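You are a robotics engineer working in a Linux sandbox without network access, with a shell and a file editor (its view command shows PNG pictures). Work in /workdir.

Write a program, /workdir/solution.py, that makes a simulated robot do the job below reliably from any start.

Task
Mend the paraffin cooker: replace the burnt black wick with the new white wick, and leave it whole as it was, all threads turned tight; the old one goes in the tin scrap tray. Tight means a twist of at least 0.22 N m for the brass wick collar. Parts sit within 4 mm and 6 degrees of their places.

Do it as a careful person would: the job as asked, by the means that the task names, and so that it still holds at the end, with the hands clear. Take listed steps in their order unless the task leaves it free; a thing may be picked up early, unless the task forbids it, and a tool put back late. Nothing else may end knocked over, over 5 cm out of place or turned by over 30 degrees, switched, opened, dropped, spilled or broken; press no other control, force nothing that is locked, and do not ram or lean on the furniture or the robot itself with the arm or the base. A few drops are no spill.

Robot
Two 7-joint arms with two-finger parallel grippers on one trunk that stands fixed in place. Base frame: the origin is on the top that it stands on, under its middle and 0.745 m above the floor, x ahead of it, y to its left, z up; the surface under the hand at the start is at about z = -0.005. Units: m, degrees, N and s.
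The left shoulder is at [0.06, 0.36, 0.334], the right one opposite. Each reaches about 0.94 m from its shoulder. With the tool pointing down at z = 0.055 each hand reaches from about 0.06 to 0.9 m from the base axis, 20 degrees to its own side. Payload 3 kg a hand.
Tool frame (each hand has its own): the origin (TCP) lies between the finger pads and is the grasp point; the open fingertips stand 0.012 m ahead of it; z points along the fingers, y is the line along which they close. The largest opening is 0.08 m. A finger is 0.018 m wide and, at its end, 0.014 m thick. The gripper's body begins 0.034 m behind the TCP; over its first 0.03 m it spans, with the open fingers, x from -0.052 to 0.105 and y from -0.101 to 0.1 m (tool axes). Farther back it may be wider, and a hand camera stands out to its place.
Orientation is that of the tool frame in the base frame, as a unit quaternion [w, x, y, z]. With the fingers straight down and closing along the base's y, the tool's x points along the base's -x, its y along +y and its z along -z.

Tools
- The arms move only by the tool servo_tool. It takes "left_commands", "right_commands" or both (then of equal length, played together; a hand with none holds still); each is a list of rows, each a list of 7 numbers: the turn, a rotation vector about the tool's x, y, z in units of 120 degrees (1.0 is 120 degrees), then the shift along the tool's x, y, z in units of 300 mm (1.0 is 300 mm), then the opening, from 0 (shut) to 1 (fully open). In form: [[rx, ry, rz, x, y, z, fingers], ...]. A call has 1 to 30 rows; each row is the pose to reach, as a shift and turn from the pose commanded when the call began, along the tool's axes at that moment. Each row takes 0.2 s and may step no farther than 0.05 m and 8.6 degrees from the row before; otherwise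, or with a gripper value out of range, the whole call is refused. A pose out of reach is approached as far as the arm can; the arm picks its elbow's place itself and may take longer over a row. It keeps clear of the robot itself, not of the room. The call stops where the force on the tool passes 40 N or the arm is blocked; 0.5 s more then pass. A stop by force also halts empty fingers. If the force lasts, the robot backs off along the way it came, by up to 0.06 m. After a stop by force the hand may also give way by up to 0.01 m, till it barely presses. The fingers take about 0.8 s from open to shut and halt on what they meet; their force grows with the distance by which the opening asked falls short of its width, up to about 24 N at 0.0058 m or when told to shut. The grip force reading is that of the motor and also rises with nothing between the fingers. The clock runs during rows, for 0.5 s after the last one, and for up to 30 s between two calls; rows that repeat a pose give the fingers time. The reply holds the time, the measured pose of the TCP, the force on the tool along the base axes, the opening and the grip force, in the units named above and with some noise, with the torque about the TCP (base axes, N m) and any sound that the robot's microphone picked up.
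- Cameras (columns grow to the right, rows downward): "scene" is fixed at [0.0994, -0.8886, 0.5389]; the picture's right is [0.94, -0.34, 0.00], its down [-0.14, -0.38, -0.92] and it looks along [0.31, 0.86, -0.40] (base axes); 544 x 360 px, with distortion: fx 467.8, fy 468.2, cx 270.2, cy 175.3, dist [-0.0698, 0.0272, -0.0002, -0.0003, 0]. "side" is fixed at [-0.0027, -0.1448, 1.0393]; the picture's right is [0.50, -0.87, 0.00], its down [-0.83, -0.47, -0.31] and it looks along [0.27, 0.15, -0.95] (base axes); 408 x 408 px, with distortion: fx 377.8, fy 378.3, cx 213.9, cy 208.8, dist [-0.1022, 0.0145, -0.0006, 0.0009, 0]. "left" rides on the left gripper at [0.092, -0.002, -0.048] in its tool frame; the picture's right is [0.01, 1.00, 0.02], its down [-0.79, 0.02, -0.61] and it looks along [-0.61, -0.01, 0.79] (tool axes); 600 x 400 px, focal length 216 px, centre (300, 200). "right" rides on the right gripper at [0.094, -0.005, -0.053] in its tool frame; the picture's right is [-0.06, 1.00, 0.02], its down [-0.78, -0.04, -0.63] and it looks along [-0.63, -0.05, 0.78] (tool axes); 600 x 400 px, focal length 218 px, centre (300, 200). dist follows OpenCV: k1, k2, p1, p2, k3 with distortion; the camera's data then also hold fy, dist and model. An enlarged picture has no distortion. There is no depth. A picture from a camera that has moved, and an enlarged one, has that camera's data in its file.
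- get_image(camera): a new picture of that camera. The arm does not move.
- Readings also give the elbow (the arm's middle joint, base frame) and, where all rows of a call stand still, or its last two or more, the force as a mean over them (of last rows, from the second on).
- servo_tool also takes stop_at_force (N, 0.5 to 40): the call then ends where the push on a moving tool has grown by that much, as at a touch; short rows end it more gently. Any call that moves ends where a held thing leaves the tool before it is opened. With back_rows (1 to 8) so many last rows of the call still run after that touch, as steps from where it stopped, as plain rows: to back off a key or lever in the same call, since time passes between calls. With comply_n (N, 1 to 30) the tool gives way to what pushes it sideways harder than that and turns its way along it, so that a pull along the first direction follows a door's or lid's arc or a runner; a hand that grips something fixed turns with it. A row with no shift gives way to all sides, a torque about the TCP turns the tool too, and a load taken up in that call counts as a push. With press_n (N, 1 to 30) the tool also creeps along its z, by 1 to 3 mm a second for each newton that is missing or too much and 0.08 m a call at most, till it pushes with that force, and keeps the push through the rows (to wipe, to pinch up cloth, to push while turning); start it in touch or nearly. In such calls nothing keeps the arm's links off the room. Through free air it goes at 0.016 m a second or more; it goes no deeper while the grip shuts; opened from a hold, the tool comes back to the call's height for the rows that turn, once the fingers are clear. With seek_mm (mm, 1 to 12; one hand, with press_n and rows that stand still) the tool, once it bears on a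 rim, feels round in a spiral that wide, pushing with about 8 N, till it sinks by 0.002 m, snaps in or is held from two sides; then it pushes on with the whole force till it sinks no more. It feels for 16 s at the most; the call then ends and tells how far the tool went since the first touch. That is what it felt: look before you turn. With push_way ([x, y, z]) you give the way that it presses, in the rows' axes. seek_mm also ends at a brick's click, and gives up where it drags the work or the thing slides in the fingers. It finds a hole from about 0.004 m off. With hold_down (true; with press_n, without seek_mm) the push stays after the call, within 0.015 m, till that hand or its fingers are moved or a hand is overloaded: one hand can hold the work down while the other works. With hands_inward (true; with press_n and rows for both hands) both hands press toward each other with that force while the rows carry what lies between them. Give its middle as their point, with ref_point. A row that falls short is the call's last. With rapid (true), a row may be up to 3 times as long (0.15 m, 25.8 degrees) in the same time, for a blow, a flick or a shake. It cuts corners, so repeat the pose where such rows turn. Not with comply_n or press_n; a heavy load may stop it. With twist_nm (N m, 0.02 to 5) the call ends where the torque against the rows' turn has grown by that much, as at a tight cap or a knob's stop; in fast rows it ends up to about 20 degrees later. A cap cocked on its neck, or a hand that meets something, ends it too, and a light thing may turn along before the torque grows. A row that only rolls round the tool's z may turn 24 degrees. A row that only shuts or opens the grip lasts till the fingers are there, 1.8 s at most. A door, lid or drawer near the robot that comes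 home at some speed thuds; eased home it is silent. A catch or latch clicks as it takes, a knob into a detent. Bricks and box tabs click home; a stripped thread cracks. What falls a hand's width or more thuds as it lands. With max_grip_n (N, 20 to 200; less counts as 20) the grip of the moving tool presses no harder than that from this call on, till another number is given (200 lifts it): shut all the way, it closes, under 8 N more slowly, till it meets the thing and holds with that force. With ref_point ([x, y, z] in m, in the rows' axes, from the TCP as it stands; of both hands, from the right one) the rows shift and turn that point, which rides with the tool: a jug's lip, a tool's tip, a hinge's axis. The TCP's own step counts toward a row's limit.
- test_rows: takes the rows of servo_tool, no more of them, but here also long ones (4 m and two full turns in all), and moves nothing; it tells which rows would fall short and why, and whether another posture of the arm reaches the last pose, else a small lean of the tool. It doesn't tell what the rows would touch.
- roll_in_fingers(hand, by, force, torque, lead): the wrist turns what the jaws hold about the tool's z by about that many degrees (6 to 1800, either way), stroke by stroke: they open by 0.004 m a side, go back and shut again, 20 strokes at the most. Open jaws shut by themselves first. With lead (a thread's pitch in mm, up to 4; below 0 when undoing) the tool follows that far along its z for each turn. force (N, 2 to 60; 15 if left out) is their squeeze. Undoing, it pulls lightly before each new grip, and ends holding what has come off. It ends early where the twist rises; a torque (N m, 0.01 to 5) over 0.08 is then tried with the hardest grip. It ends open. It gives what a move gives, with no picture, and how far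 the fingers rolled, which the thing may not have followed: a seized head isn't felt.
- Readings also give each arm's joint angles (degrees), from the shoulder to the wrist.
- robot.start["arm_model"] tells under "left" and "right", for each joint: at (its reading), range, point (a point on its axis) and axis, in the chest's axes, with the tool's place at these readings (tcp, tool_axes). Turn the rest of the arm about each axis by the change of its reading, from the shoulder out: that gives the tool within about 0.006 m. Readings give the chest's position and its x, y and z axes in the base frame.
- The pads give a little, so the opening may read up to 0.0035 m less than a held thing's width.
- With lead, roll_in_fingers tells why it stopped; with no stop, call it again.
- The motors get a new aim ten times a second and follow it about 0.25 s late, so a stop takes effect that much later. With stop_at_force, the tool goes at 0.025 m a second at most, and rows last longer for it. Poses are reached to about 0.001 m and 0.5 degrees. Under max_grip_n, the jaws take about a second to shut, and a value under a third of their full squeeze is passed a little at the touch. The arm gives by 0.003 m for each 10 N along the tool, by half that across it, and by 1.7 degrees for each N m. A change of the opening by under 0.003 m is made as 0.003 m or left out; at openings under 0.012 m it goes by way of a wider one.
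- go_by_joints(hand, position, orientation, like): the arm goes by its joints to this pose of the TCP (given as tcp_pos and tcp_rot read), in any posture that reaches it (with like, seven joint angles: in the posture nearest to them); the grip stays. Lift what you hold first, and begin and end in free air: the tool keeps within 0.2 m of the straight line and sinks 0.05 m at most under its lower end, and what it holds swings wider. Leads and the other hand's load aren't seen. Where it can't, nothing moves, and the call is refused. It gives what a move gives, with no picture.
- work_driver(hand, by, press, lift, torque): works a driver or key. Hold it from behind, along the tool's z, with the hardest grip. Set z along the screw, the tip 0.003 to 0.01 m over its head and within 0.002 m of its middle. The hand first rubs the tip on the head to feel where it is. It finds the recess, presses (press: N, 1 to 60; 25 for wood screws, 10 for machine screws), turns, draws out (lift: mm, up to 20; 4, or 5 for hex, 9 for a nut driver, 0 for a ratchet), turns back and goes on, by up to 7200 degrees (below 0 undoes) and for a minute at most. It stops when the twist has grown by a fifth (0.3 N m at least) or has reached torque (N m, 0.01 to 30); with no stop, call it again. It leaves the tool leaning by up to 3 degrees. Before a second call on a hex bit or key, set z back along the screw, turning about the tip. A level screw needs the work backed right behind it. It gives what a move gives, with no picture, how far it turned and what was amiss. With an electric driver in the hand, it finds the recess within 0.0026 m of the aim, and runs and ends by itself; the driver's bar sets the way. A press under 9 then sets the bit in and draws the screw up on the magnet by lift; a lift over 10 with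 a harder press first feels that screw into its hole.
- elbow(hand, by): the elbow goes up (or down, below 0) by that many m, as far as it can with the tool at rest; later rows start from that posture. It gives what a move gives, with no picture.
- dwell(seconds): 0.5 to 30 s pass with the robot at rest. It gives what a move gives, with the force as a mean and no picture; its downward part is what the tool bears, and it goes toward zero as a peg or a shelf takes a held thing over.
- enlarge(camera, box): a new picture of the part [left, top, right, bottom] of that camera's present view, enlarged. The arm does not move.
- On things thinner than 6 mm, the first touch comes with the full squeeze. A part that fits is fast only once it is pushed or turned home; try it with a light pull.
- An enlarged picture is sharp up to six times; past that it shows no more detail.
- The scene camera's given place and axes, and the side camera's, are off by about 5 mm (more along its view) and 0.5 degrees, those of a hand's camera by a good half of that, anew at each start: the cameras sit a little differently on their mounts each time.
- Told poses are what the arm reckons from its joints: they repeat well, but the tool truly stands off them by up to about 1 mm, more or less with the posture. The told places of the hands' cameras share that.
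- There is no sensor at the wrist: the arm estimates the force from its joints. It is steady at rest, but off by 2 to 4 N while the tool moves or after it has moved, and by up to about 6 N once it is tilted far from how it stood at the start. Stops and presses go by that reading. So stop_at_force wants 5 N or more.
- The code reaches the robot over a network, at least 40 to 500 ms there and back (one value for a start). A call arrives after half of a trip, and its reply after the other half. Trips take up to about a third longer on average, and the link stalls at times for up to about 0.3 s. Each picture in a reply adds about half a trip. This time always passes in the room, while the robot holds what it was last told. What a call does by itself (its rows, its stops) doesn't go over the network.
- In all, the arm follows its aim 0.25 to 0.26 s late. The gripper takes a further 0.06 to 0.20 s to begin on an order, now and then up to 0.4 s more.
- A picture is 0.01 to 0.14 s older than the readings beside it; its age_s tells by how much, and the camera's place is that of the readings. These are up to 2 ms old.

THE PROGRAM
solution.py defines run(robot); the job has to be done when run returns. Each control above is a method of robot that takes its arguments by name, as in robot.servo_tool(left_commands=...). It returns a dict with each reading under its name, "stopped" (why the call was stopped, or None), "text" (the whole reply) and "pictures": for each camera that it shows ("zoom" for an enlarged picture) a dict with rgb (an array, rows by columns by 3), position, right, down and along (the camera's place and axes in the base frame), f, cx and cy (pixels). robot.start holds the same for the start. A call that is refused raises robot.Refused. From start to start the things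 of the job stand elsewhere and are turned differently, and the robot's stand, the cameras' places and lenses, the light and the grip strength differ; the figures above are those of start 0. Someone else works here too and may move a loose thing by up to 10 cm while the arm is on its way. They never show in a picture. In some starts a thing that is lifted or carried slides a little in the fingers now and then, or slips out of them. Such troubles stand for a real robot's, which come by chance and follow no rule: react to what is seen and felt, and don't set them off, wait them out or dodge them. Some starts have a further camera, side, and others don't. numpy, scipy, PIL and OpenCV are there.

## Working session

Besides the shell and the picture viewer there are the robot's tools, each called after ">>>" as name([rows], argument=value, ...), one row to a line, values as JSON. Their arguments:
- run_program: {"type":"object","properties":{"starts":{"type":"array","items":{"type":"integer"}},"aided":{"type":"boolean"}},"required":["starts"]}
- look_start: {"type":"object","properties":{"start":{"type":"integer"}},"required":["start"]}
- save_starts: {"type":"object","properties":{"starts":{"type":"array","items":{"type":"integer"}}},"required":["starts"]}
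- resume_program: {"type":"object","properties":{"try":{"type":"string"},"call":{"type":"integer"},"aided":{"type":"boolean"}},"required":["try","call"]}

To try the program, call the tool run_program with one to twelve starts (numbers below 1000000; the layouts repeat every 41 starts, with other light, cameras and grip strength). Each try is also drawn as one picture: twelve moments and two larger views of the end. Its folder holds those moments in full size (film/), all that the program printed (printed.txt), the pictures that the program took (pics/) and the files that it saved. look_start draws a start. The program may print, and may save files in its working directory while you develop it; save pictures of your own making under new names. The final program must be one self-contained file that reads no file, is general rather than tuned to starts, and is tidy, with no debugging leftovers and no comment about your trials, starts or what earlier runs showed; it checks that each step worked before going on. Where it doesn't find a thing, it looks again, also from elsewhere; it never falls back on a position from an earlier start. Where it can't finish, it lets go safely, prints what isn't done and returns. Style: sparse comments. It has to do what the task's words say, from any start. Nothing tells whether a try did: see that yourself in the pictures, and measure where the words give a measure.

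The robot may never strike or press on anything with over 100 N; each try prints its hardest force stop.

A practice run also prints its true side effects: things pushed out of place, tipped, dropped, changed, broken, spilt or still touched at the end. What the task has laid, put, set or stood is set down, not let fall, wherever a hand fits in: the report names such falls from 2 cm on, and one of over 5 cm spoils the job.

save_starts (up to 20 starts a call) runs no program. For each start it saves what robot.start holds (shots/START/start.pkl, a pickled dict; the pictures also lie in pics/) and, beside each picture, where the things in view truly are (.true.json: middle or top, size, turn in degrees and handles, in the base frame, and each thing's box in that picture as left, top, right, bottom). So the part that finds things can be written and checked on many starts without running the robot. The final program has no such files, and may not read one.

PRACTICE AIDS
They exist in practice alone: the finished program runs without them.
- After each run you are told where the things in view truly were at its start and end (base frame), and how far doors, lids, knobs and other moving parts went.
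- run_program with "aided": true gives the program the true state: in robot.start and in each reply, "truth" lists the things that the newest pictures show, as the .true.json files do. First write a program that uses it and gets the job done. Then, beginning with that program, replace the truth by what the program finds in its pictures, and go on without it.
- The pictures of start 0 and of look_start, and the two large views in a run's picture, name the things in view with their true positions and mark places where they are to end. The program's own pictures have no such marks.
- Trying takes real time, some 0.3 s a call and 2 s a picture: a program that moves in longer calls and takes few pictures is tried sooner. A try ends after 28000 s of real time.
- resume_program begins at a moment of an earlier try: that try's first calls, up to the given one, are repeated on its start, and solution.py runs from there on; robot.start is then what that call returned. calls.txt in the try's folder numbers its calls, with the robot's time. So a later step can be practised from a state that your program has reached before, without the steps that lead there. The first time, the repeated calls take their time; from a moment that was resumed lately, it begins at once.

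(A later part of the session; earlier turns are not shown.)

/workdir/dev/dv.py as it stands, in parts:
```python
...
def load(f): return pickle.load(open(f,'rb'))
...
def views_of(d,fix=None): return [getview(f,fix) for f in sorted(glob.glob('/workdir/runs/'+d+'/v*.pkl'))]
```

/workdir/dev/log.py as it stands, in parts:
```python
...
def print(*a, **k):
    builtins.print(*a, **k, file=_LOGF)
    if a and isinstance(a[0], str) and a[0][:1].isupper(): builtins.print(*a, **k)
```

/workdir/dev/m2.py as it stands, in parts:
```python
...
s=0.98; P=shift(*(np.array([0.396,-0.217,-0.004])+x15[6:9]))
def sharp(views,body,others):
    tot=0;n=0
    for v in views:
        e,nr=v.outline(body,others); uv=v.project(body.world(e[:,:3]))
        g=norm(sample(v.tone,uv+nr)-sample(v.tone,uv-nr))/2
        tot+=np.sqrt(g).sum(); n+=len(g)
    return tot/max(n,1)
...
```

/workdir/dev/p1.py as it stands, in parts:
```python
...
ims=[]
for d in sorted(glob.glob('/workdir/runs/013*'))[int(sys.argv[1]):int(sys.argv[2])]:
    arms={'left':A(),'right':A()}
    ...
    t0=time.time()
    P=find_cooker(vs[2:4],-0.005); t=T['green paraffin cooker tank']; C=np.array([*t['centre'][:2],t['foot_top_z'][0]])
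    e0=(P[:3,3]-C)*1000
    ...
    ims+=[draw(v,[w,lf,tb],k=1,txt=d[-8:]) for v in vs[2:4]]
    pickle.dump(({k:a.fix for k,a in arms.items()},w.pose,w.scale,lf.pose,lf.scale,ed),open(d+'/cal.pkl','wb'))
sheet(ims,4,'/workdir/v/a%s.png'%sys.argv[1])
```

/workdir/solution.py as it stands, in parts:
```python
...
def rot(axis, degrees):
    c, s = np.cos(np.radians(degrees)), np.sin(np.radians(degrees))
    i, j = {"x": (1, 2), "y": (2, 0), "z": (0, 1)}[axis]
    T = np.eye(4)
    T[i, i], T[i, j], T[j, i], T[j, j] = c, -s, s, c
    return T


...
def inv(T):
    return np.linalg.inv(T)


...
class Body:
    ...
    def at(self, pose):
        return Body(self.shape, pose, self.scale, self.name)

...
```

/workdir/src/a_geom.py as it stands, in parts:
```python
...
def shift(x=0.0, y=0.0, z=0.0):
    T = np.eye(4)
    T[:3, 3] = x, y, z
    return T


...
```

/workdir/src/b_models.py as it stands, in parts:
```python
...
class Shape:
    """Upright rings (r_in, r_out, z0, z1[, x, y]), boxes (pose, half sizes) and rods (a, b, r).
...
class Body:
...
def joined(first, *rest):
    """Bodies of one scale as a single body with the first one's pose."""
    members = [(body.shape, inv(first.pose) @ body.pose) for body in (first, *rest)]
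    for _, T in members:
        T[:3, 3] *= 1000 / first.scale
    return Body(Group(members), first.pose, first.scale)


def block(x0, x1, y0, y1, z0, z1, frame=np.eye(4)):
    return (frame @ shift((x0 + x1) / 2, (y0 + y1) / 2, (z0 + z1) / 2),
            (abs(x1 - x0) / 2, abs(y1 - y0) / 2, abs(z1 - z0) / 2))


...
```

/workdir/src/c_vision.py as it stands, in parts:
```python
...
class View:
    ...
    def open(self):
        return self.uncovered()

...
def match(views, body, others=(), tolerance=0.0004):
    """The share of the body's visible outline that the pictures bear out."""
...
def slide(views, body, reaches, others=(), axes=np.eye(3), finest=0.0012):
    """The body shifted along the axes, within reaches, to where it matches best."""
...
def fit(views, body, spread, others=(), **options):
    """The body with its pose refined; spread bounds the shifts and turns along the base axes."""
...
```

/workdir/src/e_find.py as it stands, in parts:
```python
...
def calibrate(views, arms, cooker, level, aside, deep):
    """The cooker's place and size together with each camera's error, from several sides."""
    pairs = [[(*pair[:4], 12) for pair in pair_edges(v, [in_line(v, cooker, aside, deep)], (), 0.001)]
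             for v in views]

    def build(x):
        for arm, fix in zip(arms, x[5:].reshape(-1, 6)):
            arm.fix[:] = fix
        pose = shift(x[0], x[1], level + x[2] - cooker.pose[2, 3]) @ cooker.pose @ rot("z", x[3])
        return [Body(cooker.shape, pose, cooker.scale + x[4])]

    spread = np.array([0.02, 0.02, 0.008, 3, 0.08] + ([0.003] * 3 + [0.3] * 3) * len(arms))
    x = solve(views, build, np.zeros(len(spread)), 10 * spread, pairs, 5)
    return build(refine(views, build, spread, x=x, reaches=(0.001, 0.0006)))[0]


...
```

View /workdir/v/a.png

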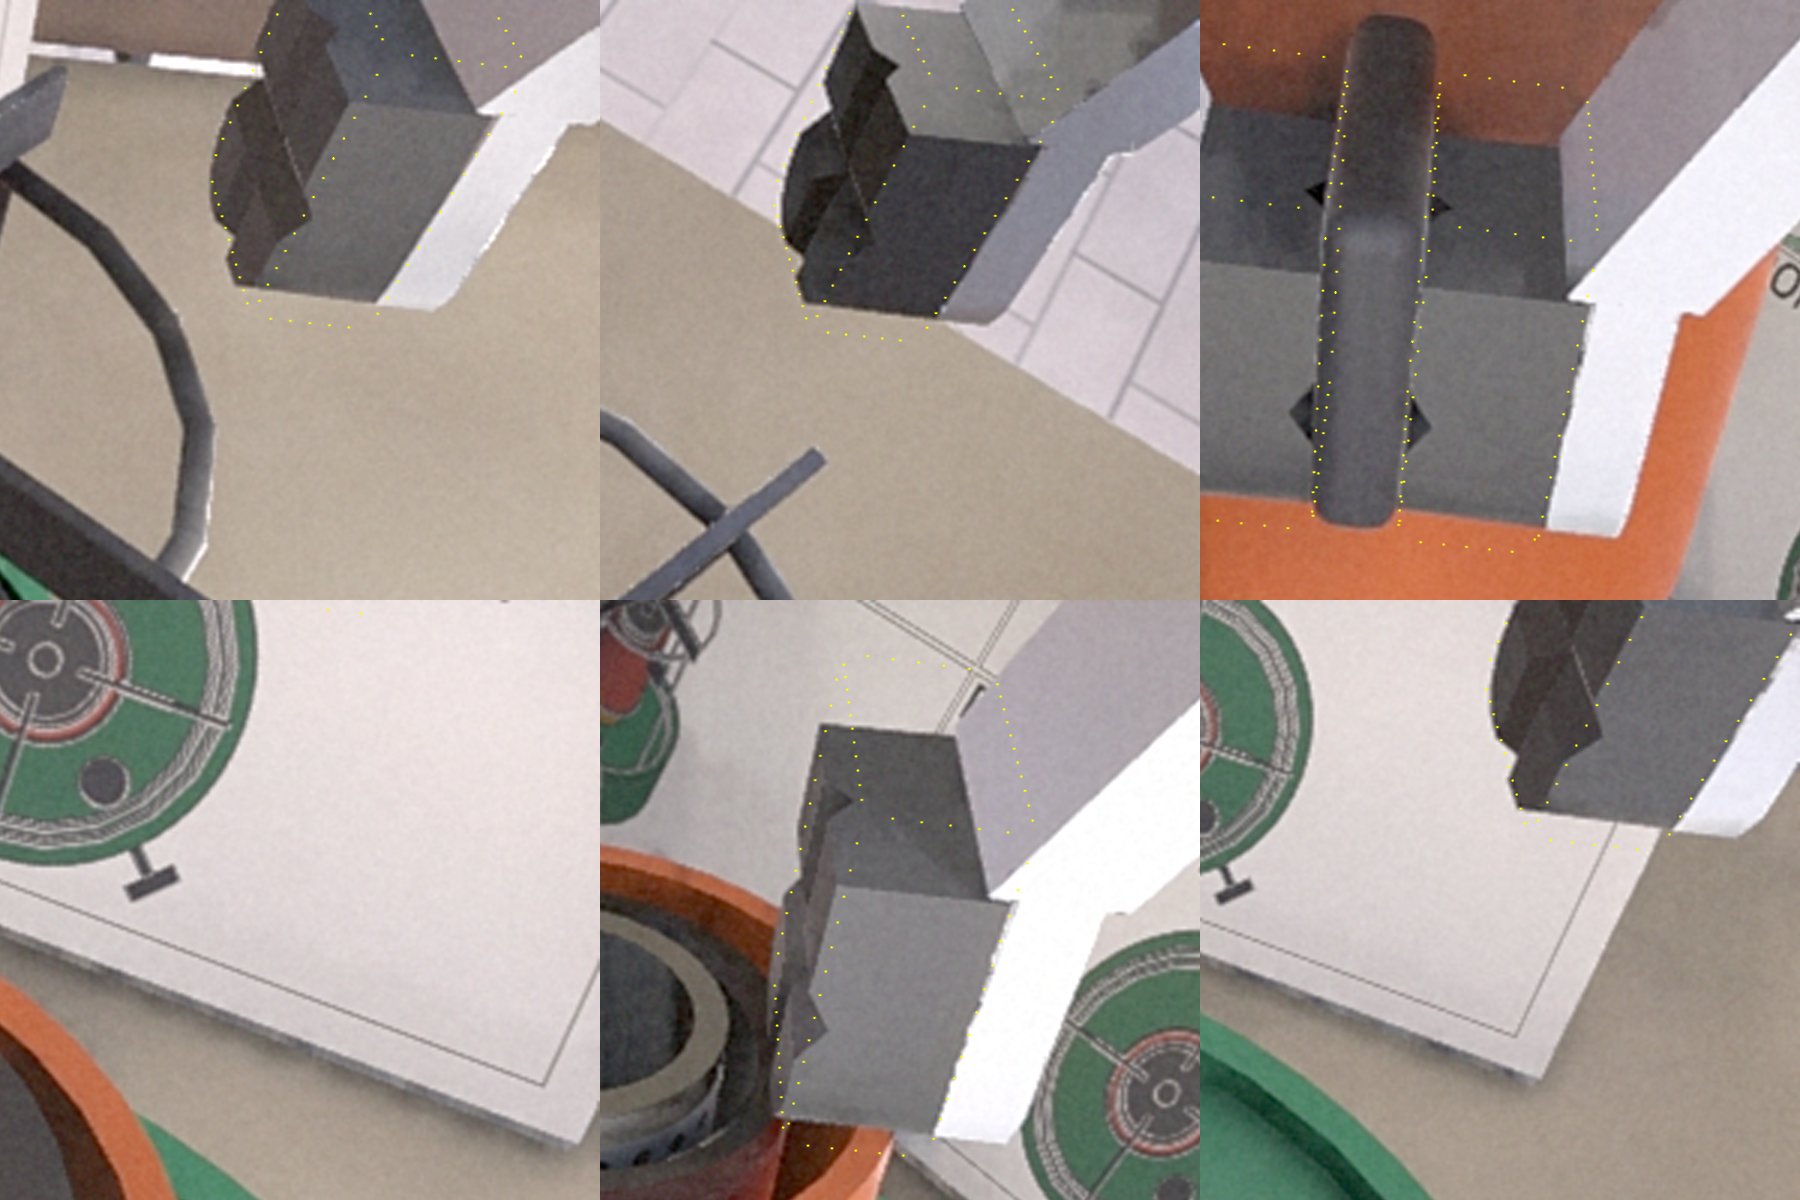

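```bash
cd /workdir/dev && cat > f2.py <<'EOF'
from dv import *
import dv
from m2 import sharp
src=open('/workdir/src/e_find.py').read().replace('[0.02, 0.02, 0.008, 3, 0.08]','[0.02, 0.02, 0.00001, 3, 0.08]'); exec(src,dv.__dict__)
class A:
    def __init__(s,f): s.fix=f
def whole(P,s):
    mk=lambda sh,z,a=0:Body(sh,P@shift(z=z*s/1000)@rot('z',a),s)
    return joined(mk(FITTINGS,0),mk(TANK,0),mk(SPREADER,137.1),mk(OUTER,71.9),mk(STAND,48.2,45),mk(CASING,74.8,45))
V=[]
for d in sorted(glob.glob('/workdir/runs/013*')):
    fx,P,s,*_=load(d+'/cal.pkl'); vs=views_of(d.split('/')[-1],fx); t=vs[-1].T['green paraffin cooker tank']
    P=shift(*P[:3,3])@rot('z',t['yaw']-45)
    w=dv.calibrate(vs[2:4]+vs[4::2],[A(f) for f in fx.values()],whole(P,s),t['foot_top_z'][0],0,0)
    print(d[-8:],round(w.scale-min(t['size'][:2])/0.2,3),round(match(vs[4::2],w),3),[(f*([1000]*3+[1]*3)).round(1) for f in fx.values()])
    for v in vs[2:4]+vs[4::2]: v.hand=v.hand.at(shift(z=5))
    V+=[[v for v in vs[2:4]+vs[4::2] if v.side==h] for h in('left','right')]
def pads(t,z0,z1,zb,to):
    w=40
    return Shape(boxes=[block(0,1,0,1,0,1)],lines=[l for s in(-1,1) for l in ([(9,s*(w+t),z0),(9,s*(w+t),z1)],[(9,s*(w+to),z0),(9,s*(w+to),z1)],[(9,s*w,z1),(9,s*(w+to),z1)],[(9,s*w,z0),(9,s*(w+t),z0)],[(-9,s*w,zb),(-9,s*(w+t),zb)])],pace=1)
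p=dict(t=8.7,z0=-5,z1=9.5,zb=-5,to=13)
def sc(p):
    sh=pads(**p); return np.mean([sharp([v],Body(sh,v.tool),[]) for vv in V for v in vv[:2]])
best=sc(p)
for st in(0.6,0.3,0.3,0.15,0.1):
    for k in p:
        for d in(st,-st,st,-st):
            q=dict(p); q[k]+=d; c=sc(q)
            if c>best: best,p=c,q
print(p)
sh=pads(**p); E=[]
for vv in V:
    es=[]
    for v in vv:
        b=Body(sh,v.tool); c=slide([v],b,(0.003,0.003,0.003)); c=fit([v],c,[.003]*3+[0]*3,reaches=(0.001,0.0005,0.0003)); es.append((inv(b.pose)@c.pose)[:3,3]*1000)
    print(np.median(es,0).round(1),np.std(es,0).round(2),round(match([v],c),2)); E.append(np.median(es,0))
print(np.mean(E,0),np.std(E,0))
EOF
export OMP_NUM_THREADS=1 OPENBLAS_NUM_THREADS=1; python3 f2.py
```

```text
start103 -0.001 0.731 [array([ 3.6,  0.5, 10.7,  0.1, -0.4, -0.2]), array([ 1.2, -0.5, -1.2, -0.1,  0. , -0.2])]
_start43 -0.003 0.695 [array([-1. ,  1.1,  4. ,  0. ,  0.1, -0.1]), array([-0.1, -2.7, -5.9, -0.1,  0.3, -0. ])]
_start45 -0.001 0.705 [array([ 1.2, -1.2, -0.2, -0.3, -0.3, -0.3]), array([-0.2,  2.3,  3. , -0.4, -0. ,  0.2])]
_start47 -0.001 0.716 [array([ 1.4, -0.1,  2.8, -0.1, -0. , -0.2]), array([ 0.5, -0.5,  2.4, -0.1, -0.3,  0.2])]
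_start48 -0.0 0.687 [array([-0.7,  2.7,  5.1,  0. ,  0.2,  0. ]), array([-0.2,  0.2,  6.9,  0.1,  0.2,  0.3])]
_start50 -0.003 0.735 [array([ 2.7,  1.2, -1.1, -0.1, -0.2,  0.1]), array([-1.8, -1.8,  3.8,  0.1, -0.5,  0.5])]
_start55 -0.003 0.696 [array([ 5.5, -2.4, -7.4, -0.3, -0.1,  0.1]), array([-1.7, -0.9, -4.7, -0.3,  0.1, -0.2])]
_start57 -0.002 0.692 [array([-0.5, -0.9,  1.8,  0.1,  0.2, -0.4]), array([-2.5, -0.4, -0.5, -0. , -0.1, -0.1])]
_start63 -0.0 0.709 [array([ 1.8, -4.1,  6.3,  0. , -0.2, -0.1]), array([-1.9, -0. , -0.1, -0.1, -0.1, -0.3])]
_start70 -0.003 0.687 [array([ 1.1, -1.1, -2.1, -0.2, -0. , -0.2]), array([-0.7, -2.1,  0.5,  0.1,  0.2, -0. ])]
_start77 -0.001 0.711 [array([ 2.7,  0.9, -1.5, -0. ,  0.4, -0. ]), array([-2.7, -3.2, -2.7, -0.1,  0.2,  0.2])]
_start93 -0.004 0.663 [array([ 2. , -2.6,  1.5, -0.1, -0.1,  0.1]), array([0.3, 1.1, 2. , 0.1, 0.1, 0.2])]
{'t': 9.149999999999999, 'z0': -5.699999999999999, 'z1': 9.5, 'zb': -5.1499999999999995, 'to': 14.2}
[-0.2  0.7 -0.1] [1.12 0.3  0.86] 0.56
[-0.2 -0.6 -0.1] [0.05 0.14 0.08] 0.74
[0.1 0.4 0.9] [0.29 0.25 0.06] 0.82
[0.4 0.8 1.2] [0.08 0.19 0.11] 0.79
[ 0.3  1.6 -0. ] [0.32 0.16 0.28] 0.79
[-0.2  0.  -1.6] [0.07 0.07 0.06] 0.86
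[ 0.2 -0.2 -0.9] [0.17 0.15 0.2 ] 0.8
[ 0.9 -0.1 -0.1] [0.2  0.29 0.18] 0.87
[-0.4 -0.4  0.1] [0.1  0.21 0.19] 0.81
[ 0.8 -0.4  0.3] [1.21 0.85 1.03] 0.79
[-0.7  0.5  0.7] [0.09 0.13 0.12] 0.7
[-0.4 -1.1  0.4] [0.07 0.12 0.14] 0.85
[-0.1  0.4  0. ] [0.52 0.07 0.12] 0.73
[ 0.3 -0.5  0.3] [0.18 0.1  0.08] 0.82
[-0.2 -0.6  0.9] [0.11 0.06 0.05] 0.65
[ 0.9 -1.   0.5] [0.63 0.5  0.12] 0.85
[ 0.3  0.1 -0.4] [0.11 0.11 0.1 ] 0.81
[ 0.3 -0.2 -0.1] [0.22 0.22 0.18] 0.83
[ 0.2 -0.4  1.5] [0.03 0.16 0.21] 0.85
[-0.7  0.4  0. ] [0.13 0.26 0.09] 0.82
[ 0.3  0.2 -0.4] [0.34 0.18 0.21] 0.79
[ 0.8 -0.4 -1.1] [0.2  0.16 0.23] 0.86
[-0.4  0.   0.6] [0.2  0.18 0.07] 0.79
[ 1.2 -1.2 -0.1] [1.14 0.93 0.82] 0.79
[ 0.14   -0.0802  0.0995] [0.5128 0.6379 0.6979]
```

```bash
cd /workdir && ls -la . src dev && cat src/a_geom.py src/b_models.py
```

```text
.:
total 76
drwxr-xr-x  9 agent agent  4096 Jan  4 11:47 .
drwxr-xr-x 22 root  root   4096 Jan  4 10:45 ..
drwxr-xr-x  2 agent agent  4096 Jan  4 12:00 dev
-rw-r--r--  1 agent agent   681 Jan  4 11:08 mont.py
drwxr-xr-x  2 agent agent  4096 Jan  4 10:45 pics
drwxr-xr-x 27 agent agent  4096 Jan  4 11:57 runs
drwxr-xr-x 42 agent agent  4096 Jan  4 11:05 shots
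-rw-r--r--  1 agent agent 24879 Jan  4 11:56 solution.py
drwxr-xr-x  2 agent agent  4096 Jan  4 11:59 src
drwxr-xr-x  3 agent agent  4096 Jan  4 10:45 start0
-rw-r--r--  1 agent agent  1579 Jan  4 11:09 top.py
-rw-r--r--  1 agent agent   263 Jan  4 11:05 tr.py
drwxr-xr-x  2 agent agent  4096 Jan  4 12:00 v

dev:
total 88
drwxr-xr-x 2 agent agent 4096 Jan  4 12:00 .
drwxr-xr-x 9 agent agent 4096 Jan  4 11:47 ..
-rw-r--r-- 1 agent agent 1916 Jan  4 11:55 dv.py
-rw-r--r-- 1 agent agent 1290 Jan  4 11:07 e1.py
-rw-r--r-- 1 agent agent  925 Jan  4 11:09 e2.py
-rw-r--r-- 1 agent agent 3124 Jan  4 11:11 e3.py
-rw-r--r-- 1 agent agent  292 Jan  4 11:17 e4.py
-rw-r--r-- 1 agent agent 2403 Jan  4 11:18 e5.py
-rw-r--r-- 1 agent agent 1827 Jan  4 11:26 e6.py
-rw-r--r-- 1 agent agent 1431 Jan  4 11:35 e7.py
-rw-r--r-- 1 agent agent  586 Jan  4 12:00 f1.py
-rw-r--r-- 1 agent agent 1962 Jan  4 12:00 f2.py
-rw-r--r-- 1 agent agent  200 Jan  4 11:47 fix15.npy
-rw-r--r-- 1 agent agent 1475 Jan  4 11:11 geo.py
-rw-r--r-- 1 agent agent 1471 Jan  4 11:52 lay.py
-rw-r--r-- 1 agent agent 3967 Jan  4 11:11 lib0.py
-rw-r--r-- 1 agent agent 1984 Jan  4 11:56 log.py
-rw-r--r-- 1 agent agent 2457 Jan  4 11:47 m1.py
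-rw-r--r-- 1 agent agent 2272 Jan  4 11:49 m2.py
-rw-r--r-- 1 agent agent 3284 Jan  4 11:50 m3.py
-rw-r--r-- 1 agent agent 2639 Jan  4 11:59 p1.py
-rw-r--r-- 1 agent agent  885 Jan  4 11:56 s1.py

src:
total 52
drwxr-xr-x 2 agent agent  4096 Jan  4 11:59 .
drwxr-xr-x 9 agent agent  4096 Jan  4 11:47 ..
-rw-r--r-- 1 agent agent  2898 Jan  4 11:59 a_geom.py
-rw-r--r-- 1 agent agent 10799 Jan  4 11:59 b_models.py
-rw-r--r-- 1 agent agent  9694 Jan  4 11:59 c_vision.py
-rw-r--r-- 1 agent agent  6473 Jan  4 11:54 d_arm.py
-rw-r--r-- 1 agent agent  5722 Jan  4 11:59 e_find.py
"""Mend the paraffin cooker: take it apart, swap the wick and build it up again.

Things are found by fitting solid models to the edges in the hand cameras' pictures.
Poses are 4x4 matrices in the base frame; models are in mm at scale 1.
"""
import copy
import functools
import itertools

import cv2
import numpy as np
from scipy import ndimage
from scipy.spatial.transform import Rotation

UP = np.array([0.0, 0.0, 1.0])
WIDE = 0.08


class Trouble(Exception):
    """A step can't be done."""


class Lost(Exception):
    """The part isn't in the fingers."""


# ---------------------------------------------------------------- geometry

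def rot(axis, degrees):
    c, s = np.cos(np.radians(degrees)), np.sin(np.radians(degrees))
    i, j = {"x": (1, 2), "y": (2, 0), "z": (0, 1)}[axis]
    T = np.eye(4)
    T[i, i], T[i, j], T[j, i], T[j, j] = c, -s, s, c
    return T


def shift(x=0.0, y=0.0, z=0.0):
    T = np.eye(4)
    T[:3, 3] = x, y, z
    return T


def turn(vector):
    T = np.eye(4)
    T[:3, :3] = cv2.Rodrigues(np.radians(np.asarray(vector, float)))[0]
    return T


def turn_of(T):
    return Rotation.from_matrix(T[..., :3, :3]).as_rotvec(degrees=True)


def about(point, T):
    return shift(*point) @ T @ shift(*-np.asarray(point))


def inv(T):
    return np.linalg.inv(T)


def apply(T, points):
    return np.asarray(points, float) @ T[:3, :3].T + T[:3, 3]


def norm(v):
    return np.linalg.norm(v, axis=-1)


def dot(a, b):
    return (a * b).sum(-1)


def apart(A, B):
    """How far two poses differ, a degree counting as a millimetre."""
    return norm((A - B)[:3, 3]) + norm(turn_of(inv(A) @ B)) / 1000


def unit(v):
    return v / np.maximum(norm(v), 1e-12)[..., None]


def wrap(angle, period=360.0):
    return (angle + period / 2) % period - period / 2


def bearing(v):
    return float(np.degrees(np.arctan2(v[1], v[0])))


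def way(degrees):
    a = np.radians(degrees)
    return np.stack([np.cos(a), np.sin(a), 0 * a], -1)


def tilt(T):
    return float(np.degrees(np.arccos(np.clip(T[2, 2], -1, 1))))


def levelled(T):
    """The same pose with its z axis swung upright about its origin."""
    axis = np.cross(T[:3, 2], UP)
    axis = unit(axis) if norm(axis) > 1e-6 else T[:3, 0]
    return about(T[:3, 3], turn(axis * tilt(T))) @ T


def grid(*axes):
    return np.stack(np.meshgrid(*axes, indexing="ij"), -1).reshape(-1, len(axes))


def span(reach, step):
    n = int(np.ceil(reach / step - 1e-9))
    return np.arange(-n, n + 1) * step


def shifts(offsets):
    moves = np.tile(np.eye(4), (len(offsets), 1, 1))
    moves[:, :offsets.shape[1], 3] = offsets
    return moves


def place(poses, points):
    """The points at each of many poses."""
    return points @ np.swapaxes(poses[..., :3, :3], -1, -2) + poses[..., None, :3, 3]


def thinned(points, pace):
    return points[np.unique(np.round(points / pace), axis=0, return_index=True)[1]]


# ---------------------------------------------------------------- models

class Shape:
    """Upright rings (r_in, r_out, z0, z1[, x, y]), boxes (pose, half sizes) and rods (a, b, r).

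    marks (r, z) add or take away circular edges; lines (a, b), if given, are the only edges.
    """

    def __init__(self, rings=(), boxes=(), rods=(), marks=(), lines=(), pace=2.5):
        self.rings = [tuple(r) + (0.0, 0.0)[:6 - len(r)] for r in rings]
        self.boxes = [(T, inv(T), np.array(half, float)) for T, half in boxes]
        self.rods = [(np.array(a, float), np.array(b, float), r) for a, b, r in rods]
        self.pace = pace
        edges, circles = [np.zeros((0, 6))], {(r, z, 0.0, 0.0) for r, z in marks}
        for r_in, r_out, z0, z1, x, y in self.rings:
            circles ^= {(r, z, x, y) for r in (r_in, r_out) if r for z in (z0, z1)}
        for r, z, x, y in sorted(circles):
            a = np.linspace(0, 360, int(np.clip(6.3 * r / pace, 16, 110)), endpoint=False)
            edges.append(np.hstack([r * way(a) + [x, y, z], way(a + 90)]))
        if not lines:
            lines = [apply(T, pair) for T, _, half in self.boxes
                     for pair in itertools.combinations(grid(*[(-h, h) for h in half]), 2)
                     if np.count_nonzero(pair[0] - pair[1]) == 1]
        self.edges = np.vstack(edges + [self.line(*np.array(pair, float)) for pair in lines])

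    def line(self, a, b):
        n = int(norm(b - a) / self.pace) - 1
        t = (np.arange(n)[:, None] + 1) / max(n + 1, 1)
        return np.hstack([a + t * (b - a), np.tile(unit(b - a), (len(t), 1))])

    def outline(self, eye):
        """Points and tangents of the edges and silhouettes, as seen from eye."""
        found = [self.edges]
        for _, r, z0, z1, x, y in self.rings:
            to_eye = eye[:2] - [x, y]
            if norm(to_eye) > 1.3 * r:
                for side in (-1, 1):
                    p = r * way(bearing(to_eye) + side * np.degrees(np.arccos(r / norm(to_eye))))
                    found.append(self.line(p + [x, y, z0], p + [x, y, z1]))
        for a, b, r in self.rods:
            line, aside = self.line(a, b), np.r_[r * unit(np.cross(b - a, eye - a)), 0, 0, 0]
            found += [line + aside, line - aside]
        return np.vstack(found)

    def hides(self, points, eye, skin=0.3):
        """Which of the lines from points to eye run through the shape."""
        d = eye - points
        d = np.where(np.abs(d) < 1e-9, 1e-9, d)
        hit = np.zeros(len(points), bool)
        flat = dot(d[:, :2], d[:, :2])
        for r_in, r_out, z0, z1, x, y in self.rings:
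            q = points[:, :2] - [x, y]
            middle = -dot(q, d[:, :2]) / flat
            miss = dot(q, q) - middle ** 2 * flat
            outer = np.sqrt(np.maximum((r_out - skin) ** 2 - miss, 0) / flat)
            inner = np.sqrt(np.maximum((r_in + skin) ** 2 - miss, 0) / flat) * (r_in > 0)
            ta, tb = (z0 + skin - points[:, 2]) / d[:, 2], (z1 - skin - points[:, 2]) / d[:, 2]
            lo = np.maximum(np.maximum(np.minimum(ta, tb), middle - outer), 0)
            hi = np.minimum(np.minimum(np.maximum(ta, tb), middle + outer), 1)
            hit |= (lo < hi) & ((lo < middle - inner) | (hi > middle + inner))
        for _, back, half in self.boxes:
            q, e = apply(back, points), d @ back[:3, :3].T
            e = np.where(np.abs(e) < 1e-9, 1e-9, e)
            ta, tb = (skin - half - q) / e, (half - skin - q) / e
            hit |= np.maximum(np.minimum(ta, tb).max(1), 0) < np.minimum(np.maximum(ta, tb).min(1), 1)
        for a, b, r in self.rods:
            e, w = b - a, a - points
            de, dd, we, wd = d @ e, dot(d, d), w @ e, dot(w, d)
            det = np.maximum(dd * (e @ e) - de ** 2, 1e-9)
            t, s = (wd * (e @ e) - we * de) / det, (wd * de - we * dd) / det
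            miss = norm(w + s[:, None] * e - t[:, None] * d)
            hit |= (miss < r - skin) & (t > 0) & (t < 1) & (abs(s - 0.5) < 0.53)
        return hit

    def gap(self, points):
        """The distance of points from the shape, below zero inside."""
        def outside(*over):
            return np.sqrt(sum(np.maximum(v, 0) ** 2 for v in over)) + np.minimum(np.max(over, 0), 0)

        gaps = []
        for r_in, r_out, z0, z1, x, y in self.rings:
            r, z = np.hypot(points[:, 0] - x, points[:, 1] - y), points[:, 2]
            gaps.append(outside(np.maximum(r - r_out, (r_in or -r_out) - r), np.maximum(z - z1, z0 - z)))
        for _, back, half in self.boxes:
            gaps.append(outside(*(abs(apply(back, points)) - half).T))
        for a, b, r in self.rods:
            t = np.clip((points - a) @ (b - a) / dot(b - a, b - a), 0, 1)
            gaps.append(norm(points - a - t[:, None] * (b - a)) - r)
        return np.min(gaps, 0)

    def surface(self, pace):
        """Points spread over the outside."""
        def steps(a, b):
            return np.linspace(a, b, int(np.ceil(np.linalg.norm(b - a) / pace)) + 1)

        found = []
        for _, r, z0, z1, x, y in self.rings:
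            found += [r * way(np.arange(0, 360, 15 if r > 30 else 30)) + [x, y, z] for z in steps(z0, z1)]
        for T, _, half in self.boxes:
            points = grid(*[steps(-h, h) for h in half])
            found.append(apply(T, points[np.any(abs(points) == half, 1)]))
        for a, b, r in self.rods:
            found += [steps(a, b) + r * side for side in (-UP, unit((a + b) * [1, 1, 0]))]
        return np.vstack(found)

    def skin(self):
        return self.surface(6 * self.pace)


class Group:
    """Shapes fixed to each other; members are (shape, pose in mm)."""

    def __init__(self, members):
        self.members = [(shape, T, inv(T)) for shape, T in members]
        self.skin = np.vstack([apply(T, shape.skin) for shape, T in members])

    def outline(self, eye):
        found = [(shape.outline(apply(back, eye)), T) for shape, T, back in self.members]
        return np.vstack([np.hstack([apply(T, e[:, :3]), e[:, 3:] @ T[:3, :3].T]) for e, T in found])

    def hides(self, points, eye):
        return np.any([shape.hides(apply(back, points), apply(back, eye)) for shape, _, back in self.members], 0)


class Body:
    def __init__(self, shape, pose=np.eye(4), scale=1.0):
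        self.shape, self.pose, self.scale = shape, pose, scale

    def at(self, pose):
        moved = copy.copy(self)
        moved.pose = pose
        return moved

    def world(self, points):
        return apply(self.pose, np.asarray(points) * self.scale / 1000)

    def local(self, points):
        return apply(inv(self.pose), points) * 1000 / self.scale

    def hides(self, points, eye):
        return self.shape.hides(self.local(points), self.local(eye))

    @property
    def skin(self):
        return self.world(self.shape.skin)

    @property
    def middle(self):
        return self.world(UP * self.shape.skin[:, 2].max() / 2)

    def gap(self, points, most=0.1):
        """Distances of points from the body, cut off at most."""
        q, k = self.local(points), self.scale / 1000
        slack = most / k + max([r for _, _, r in self.shape.rods], default=0)
        near = np.all((q > self.shape.skin.min(0) - slack) & (q < self.shape.skin.max(0) + slack), -1)
        gaps = np.full(near.shape, most)
        gaps[near] = np.minimum(self.shape.gap(q[near]) * k, most)
        return gaps


def joined(first, *rest):
    """Bodies of one scale as a single body with the first one's pose."""
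    members = [(body.shape, inv(first.pose) @ body.pose) for body in (first, *rest)]
    for _, T in members:
        T[:3, 3] *= 1000 / first.scale
    return Body(Group(members), first.pose, first.scale)


def block(x0, x1, y0, y1, z0, z1, frame=np.eye(4)):
    return (frame @ shift((x0 + x1) / 2, (y0 + y1) / 2, (z0 + z1) / 2),
            (abs(x1 - x0) / 2, abs(y1 - y0) / 2, abs(z1 - z0) / 2))


def fins(count, r0, r1, thick, z0, z1):
    return [block(r0, r1, -thick / 2, thick / 2, z0, z1, rot("z", 360 * k / count)) for k in range(count)]


def hoop(r, z, wire):
    return [(r * way(a) + z * UP, r * way(a + 22.5) + z * UP, wire) for a in np.arange(0, 360, 22.5)]


def fingers(width, spare=0.0):
    w, e = width * 500, spare
    return [box for s in (-1, 1) for box in (
        block(-9 - e, 9 + e, s * (w - e / 3), s * (w + 14 + e), -9, 12 + e),
        block(-10.5 - e, 10.5 + e, s * (w + 3), s * (w + 27 + e), -40, -7 + 3 * e))]


def hand_shape(width):
    """What of the hand its own camera sees."""
    return Shape(boxes=[block(-52, 35, -101, 101, -100, -33), *fingers(width, 1.5)], pace=50)


FACE = rot("x", 60)
LEAFLET = Shape(
    boxes=[block(-210, 210, 0, 305, -4, 0, FACE), block(-210, 210, 100, 195, 0, 160)],
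    lines=[apply(FACE, [(-210, y, 0), (210, y, 0)]) for y in (0, 96, 186, 274, 305)]
    + [apply(FACE, [(x, y, 0), (x, 274, 0)]) for x, y in ((-210, 0), (-101, 96), (0, 0), (101, 96), (210, 0))],
    pace=9)
TRAY = Shape(
    boxes=[block(-58, 58, -48, 48, 0, 3), block(-58, -55, -48, 48, 0, 24), block(55, 58, -48, 48, 0, 24),
           block(-58, 58, -48, -45, 0, 24), block(-58, 58, 45, 48, 0, 24)],
    lines=[line for s in (-1, 1) for line in (
        [(-48, 47 * s, 24), (48, 47 * s, 24)], [(57 * s, -38, 24), (57 * s, 38, 24)],
        [(-48, 48 * s, 4), (48, 48 * s, 4)], [(58 * s, -38, 4), (58 * s, 38, 4)])])
TANK = Shape([(0, 99.4, 0, 48.2), (92, 99.4, 48.2, 57.1), (0, 23.6, 48.2, 57.1), (12.2, 15.4, 57.1, 89.5)],
             marks=[(99.4, 0)])
FITTINGS = Shape([(0, 12.4, 48.2, 60.2, 64.4, 0)], rods=[((112, 0, 34), (121, 0, 34), 13)])
STAND = Shape(boxes=fins(4, 17.5, 93.4, 3.4, 120.3, 134.7), pace=4,
              rods=hoop(81.4, 118.1, 2.4) + hoop(89, 3.6, 2.7)
              + [(89 * way(a) + 3.6 * UP, 80.7 * way(a) + 118.1 * UP, 2.4) for a in range(0, 360, 90)])
SPREADER = Shape([(0, 13.5, 0, 7.6), (0, 27.8, 7.6, 10.4), (0, 7.5, 10.4, 23.8)], pace=1.8)
CASING = Shape([(33.7, 37.8, 0, 66.6)], fins(2, 37.6, 63.5, 6, 44, 63.4))
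OUTER = Shape([(22.6, 40.8, 0, 3), (22.6, 33.1, 3, 9.6), (22.6, 26.3, 9.6, 70.4)],
              marks=[(26.3, 13), (26.3, 66.5)])
INNER = Shape([(0, 11.3, 0, 9), (14.5, 18.4, 9, 64.2)], marks=[(18.4, 14.5), (18.4, 60.4)], pace=2)
COLLAR = Shape([(24.3, 27.6, 0, 9), (22.1, 27.6, 9, 19.9)])
WICK = Shape([(16, 23.4, 0, 2.4), (16, 20.7, 2.4, 19.7), (16.2, 21, 19.7, 30.2)], marks=[(20.7, 19.7), (16.2, 19.7)],
             pace=2)
MOUNTS = Shape(
    [(0, 56, -20, 100)] + [(0, r, -20, z, 60, y) for y in (-360, 360) for r, z in ((76, 70), (62, 270))],
    [block(-110, 52, -32, 32, 70, 112)] + [block(-110, x, y - 97, y + 97, -20, z)
                                           for y in (-360, 360) for x, z in ((157, 2), (70, 60))],
    [((-15, 0, 110), (-150, 0, 800), 22)], pace=20)
```

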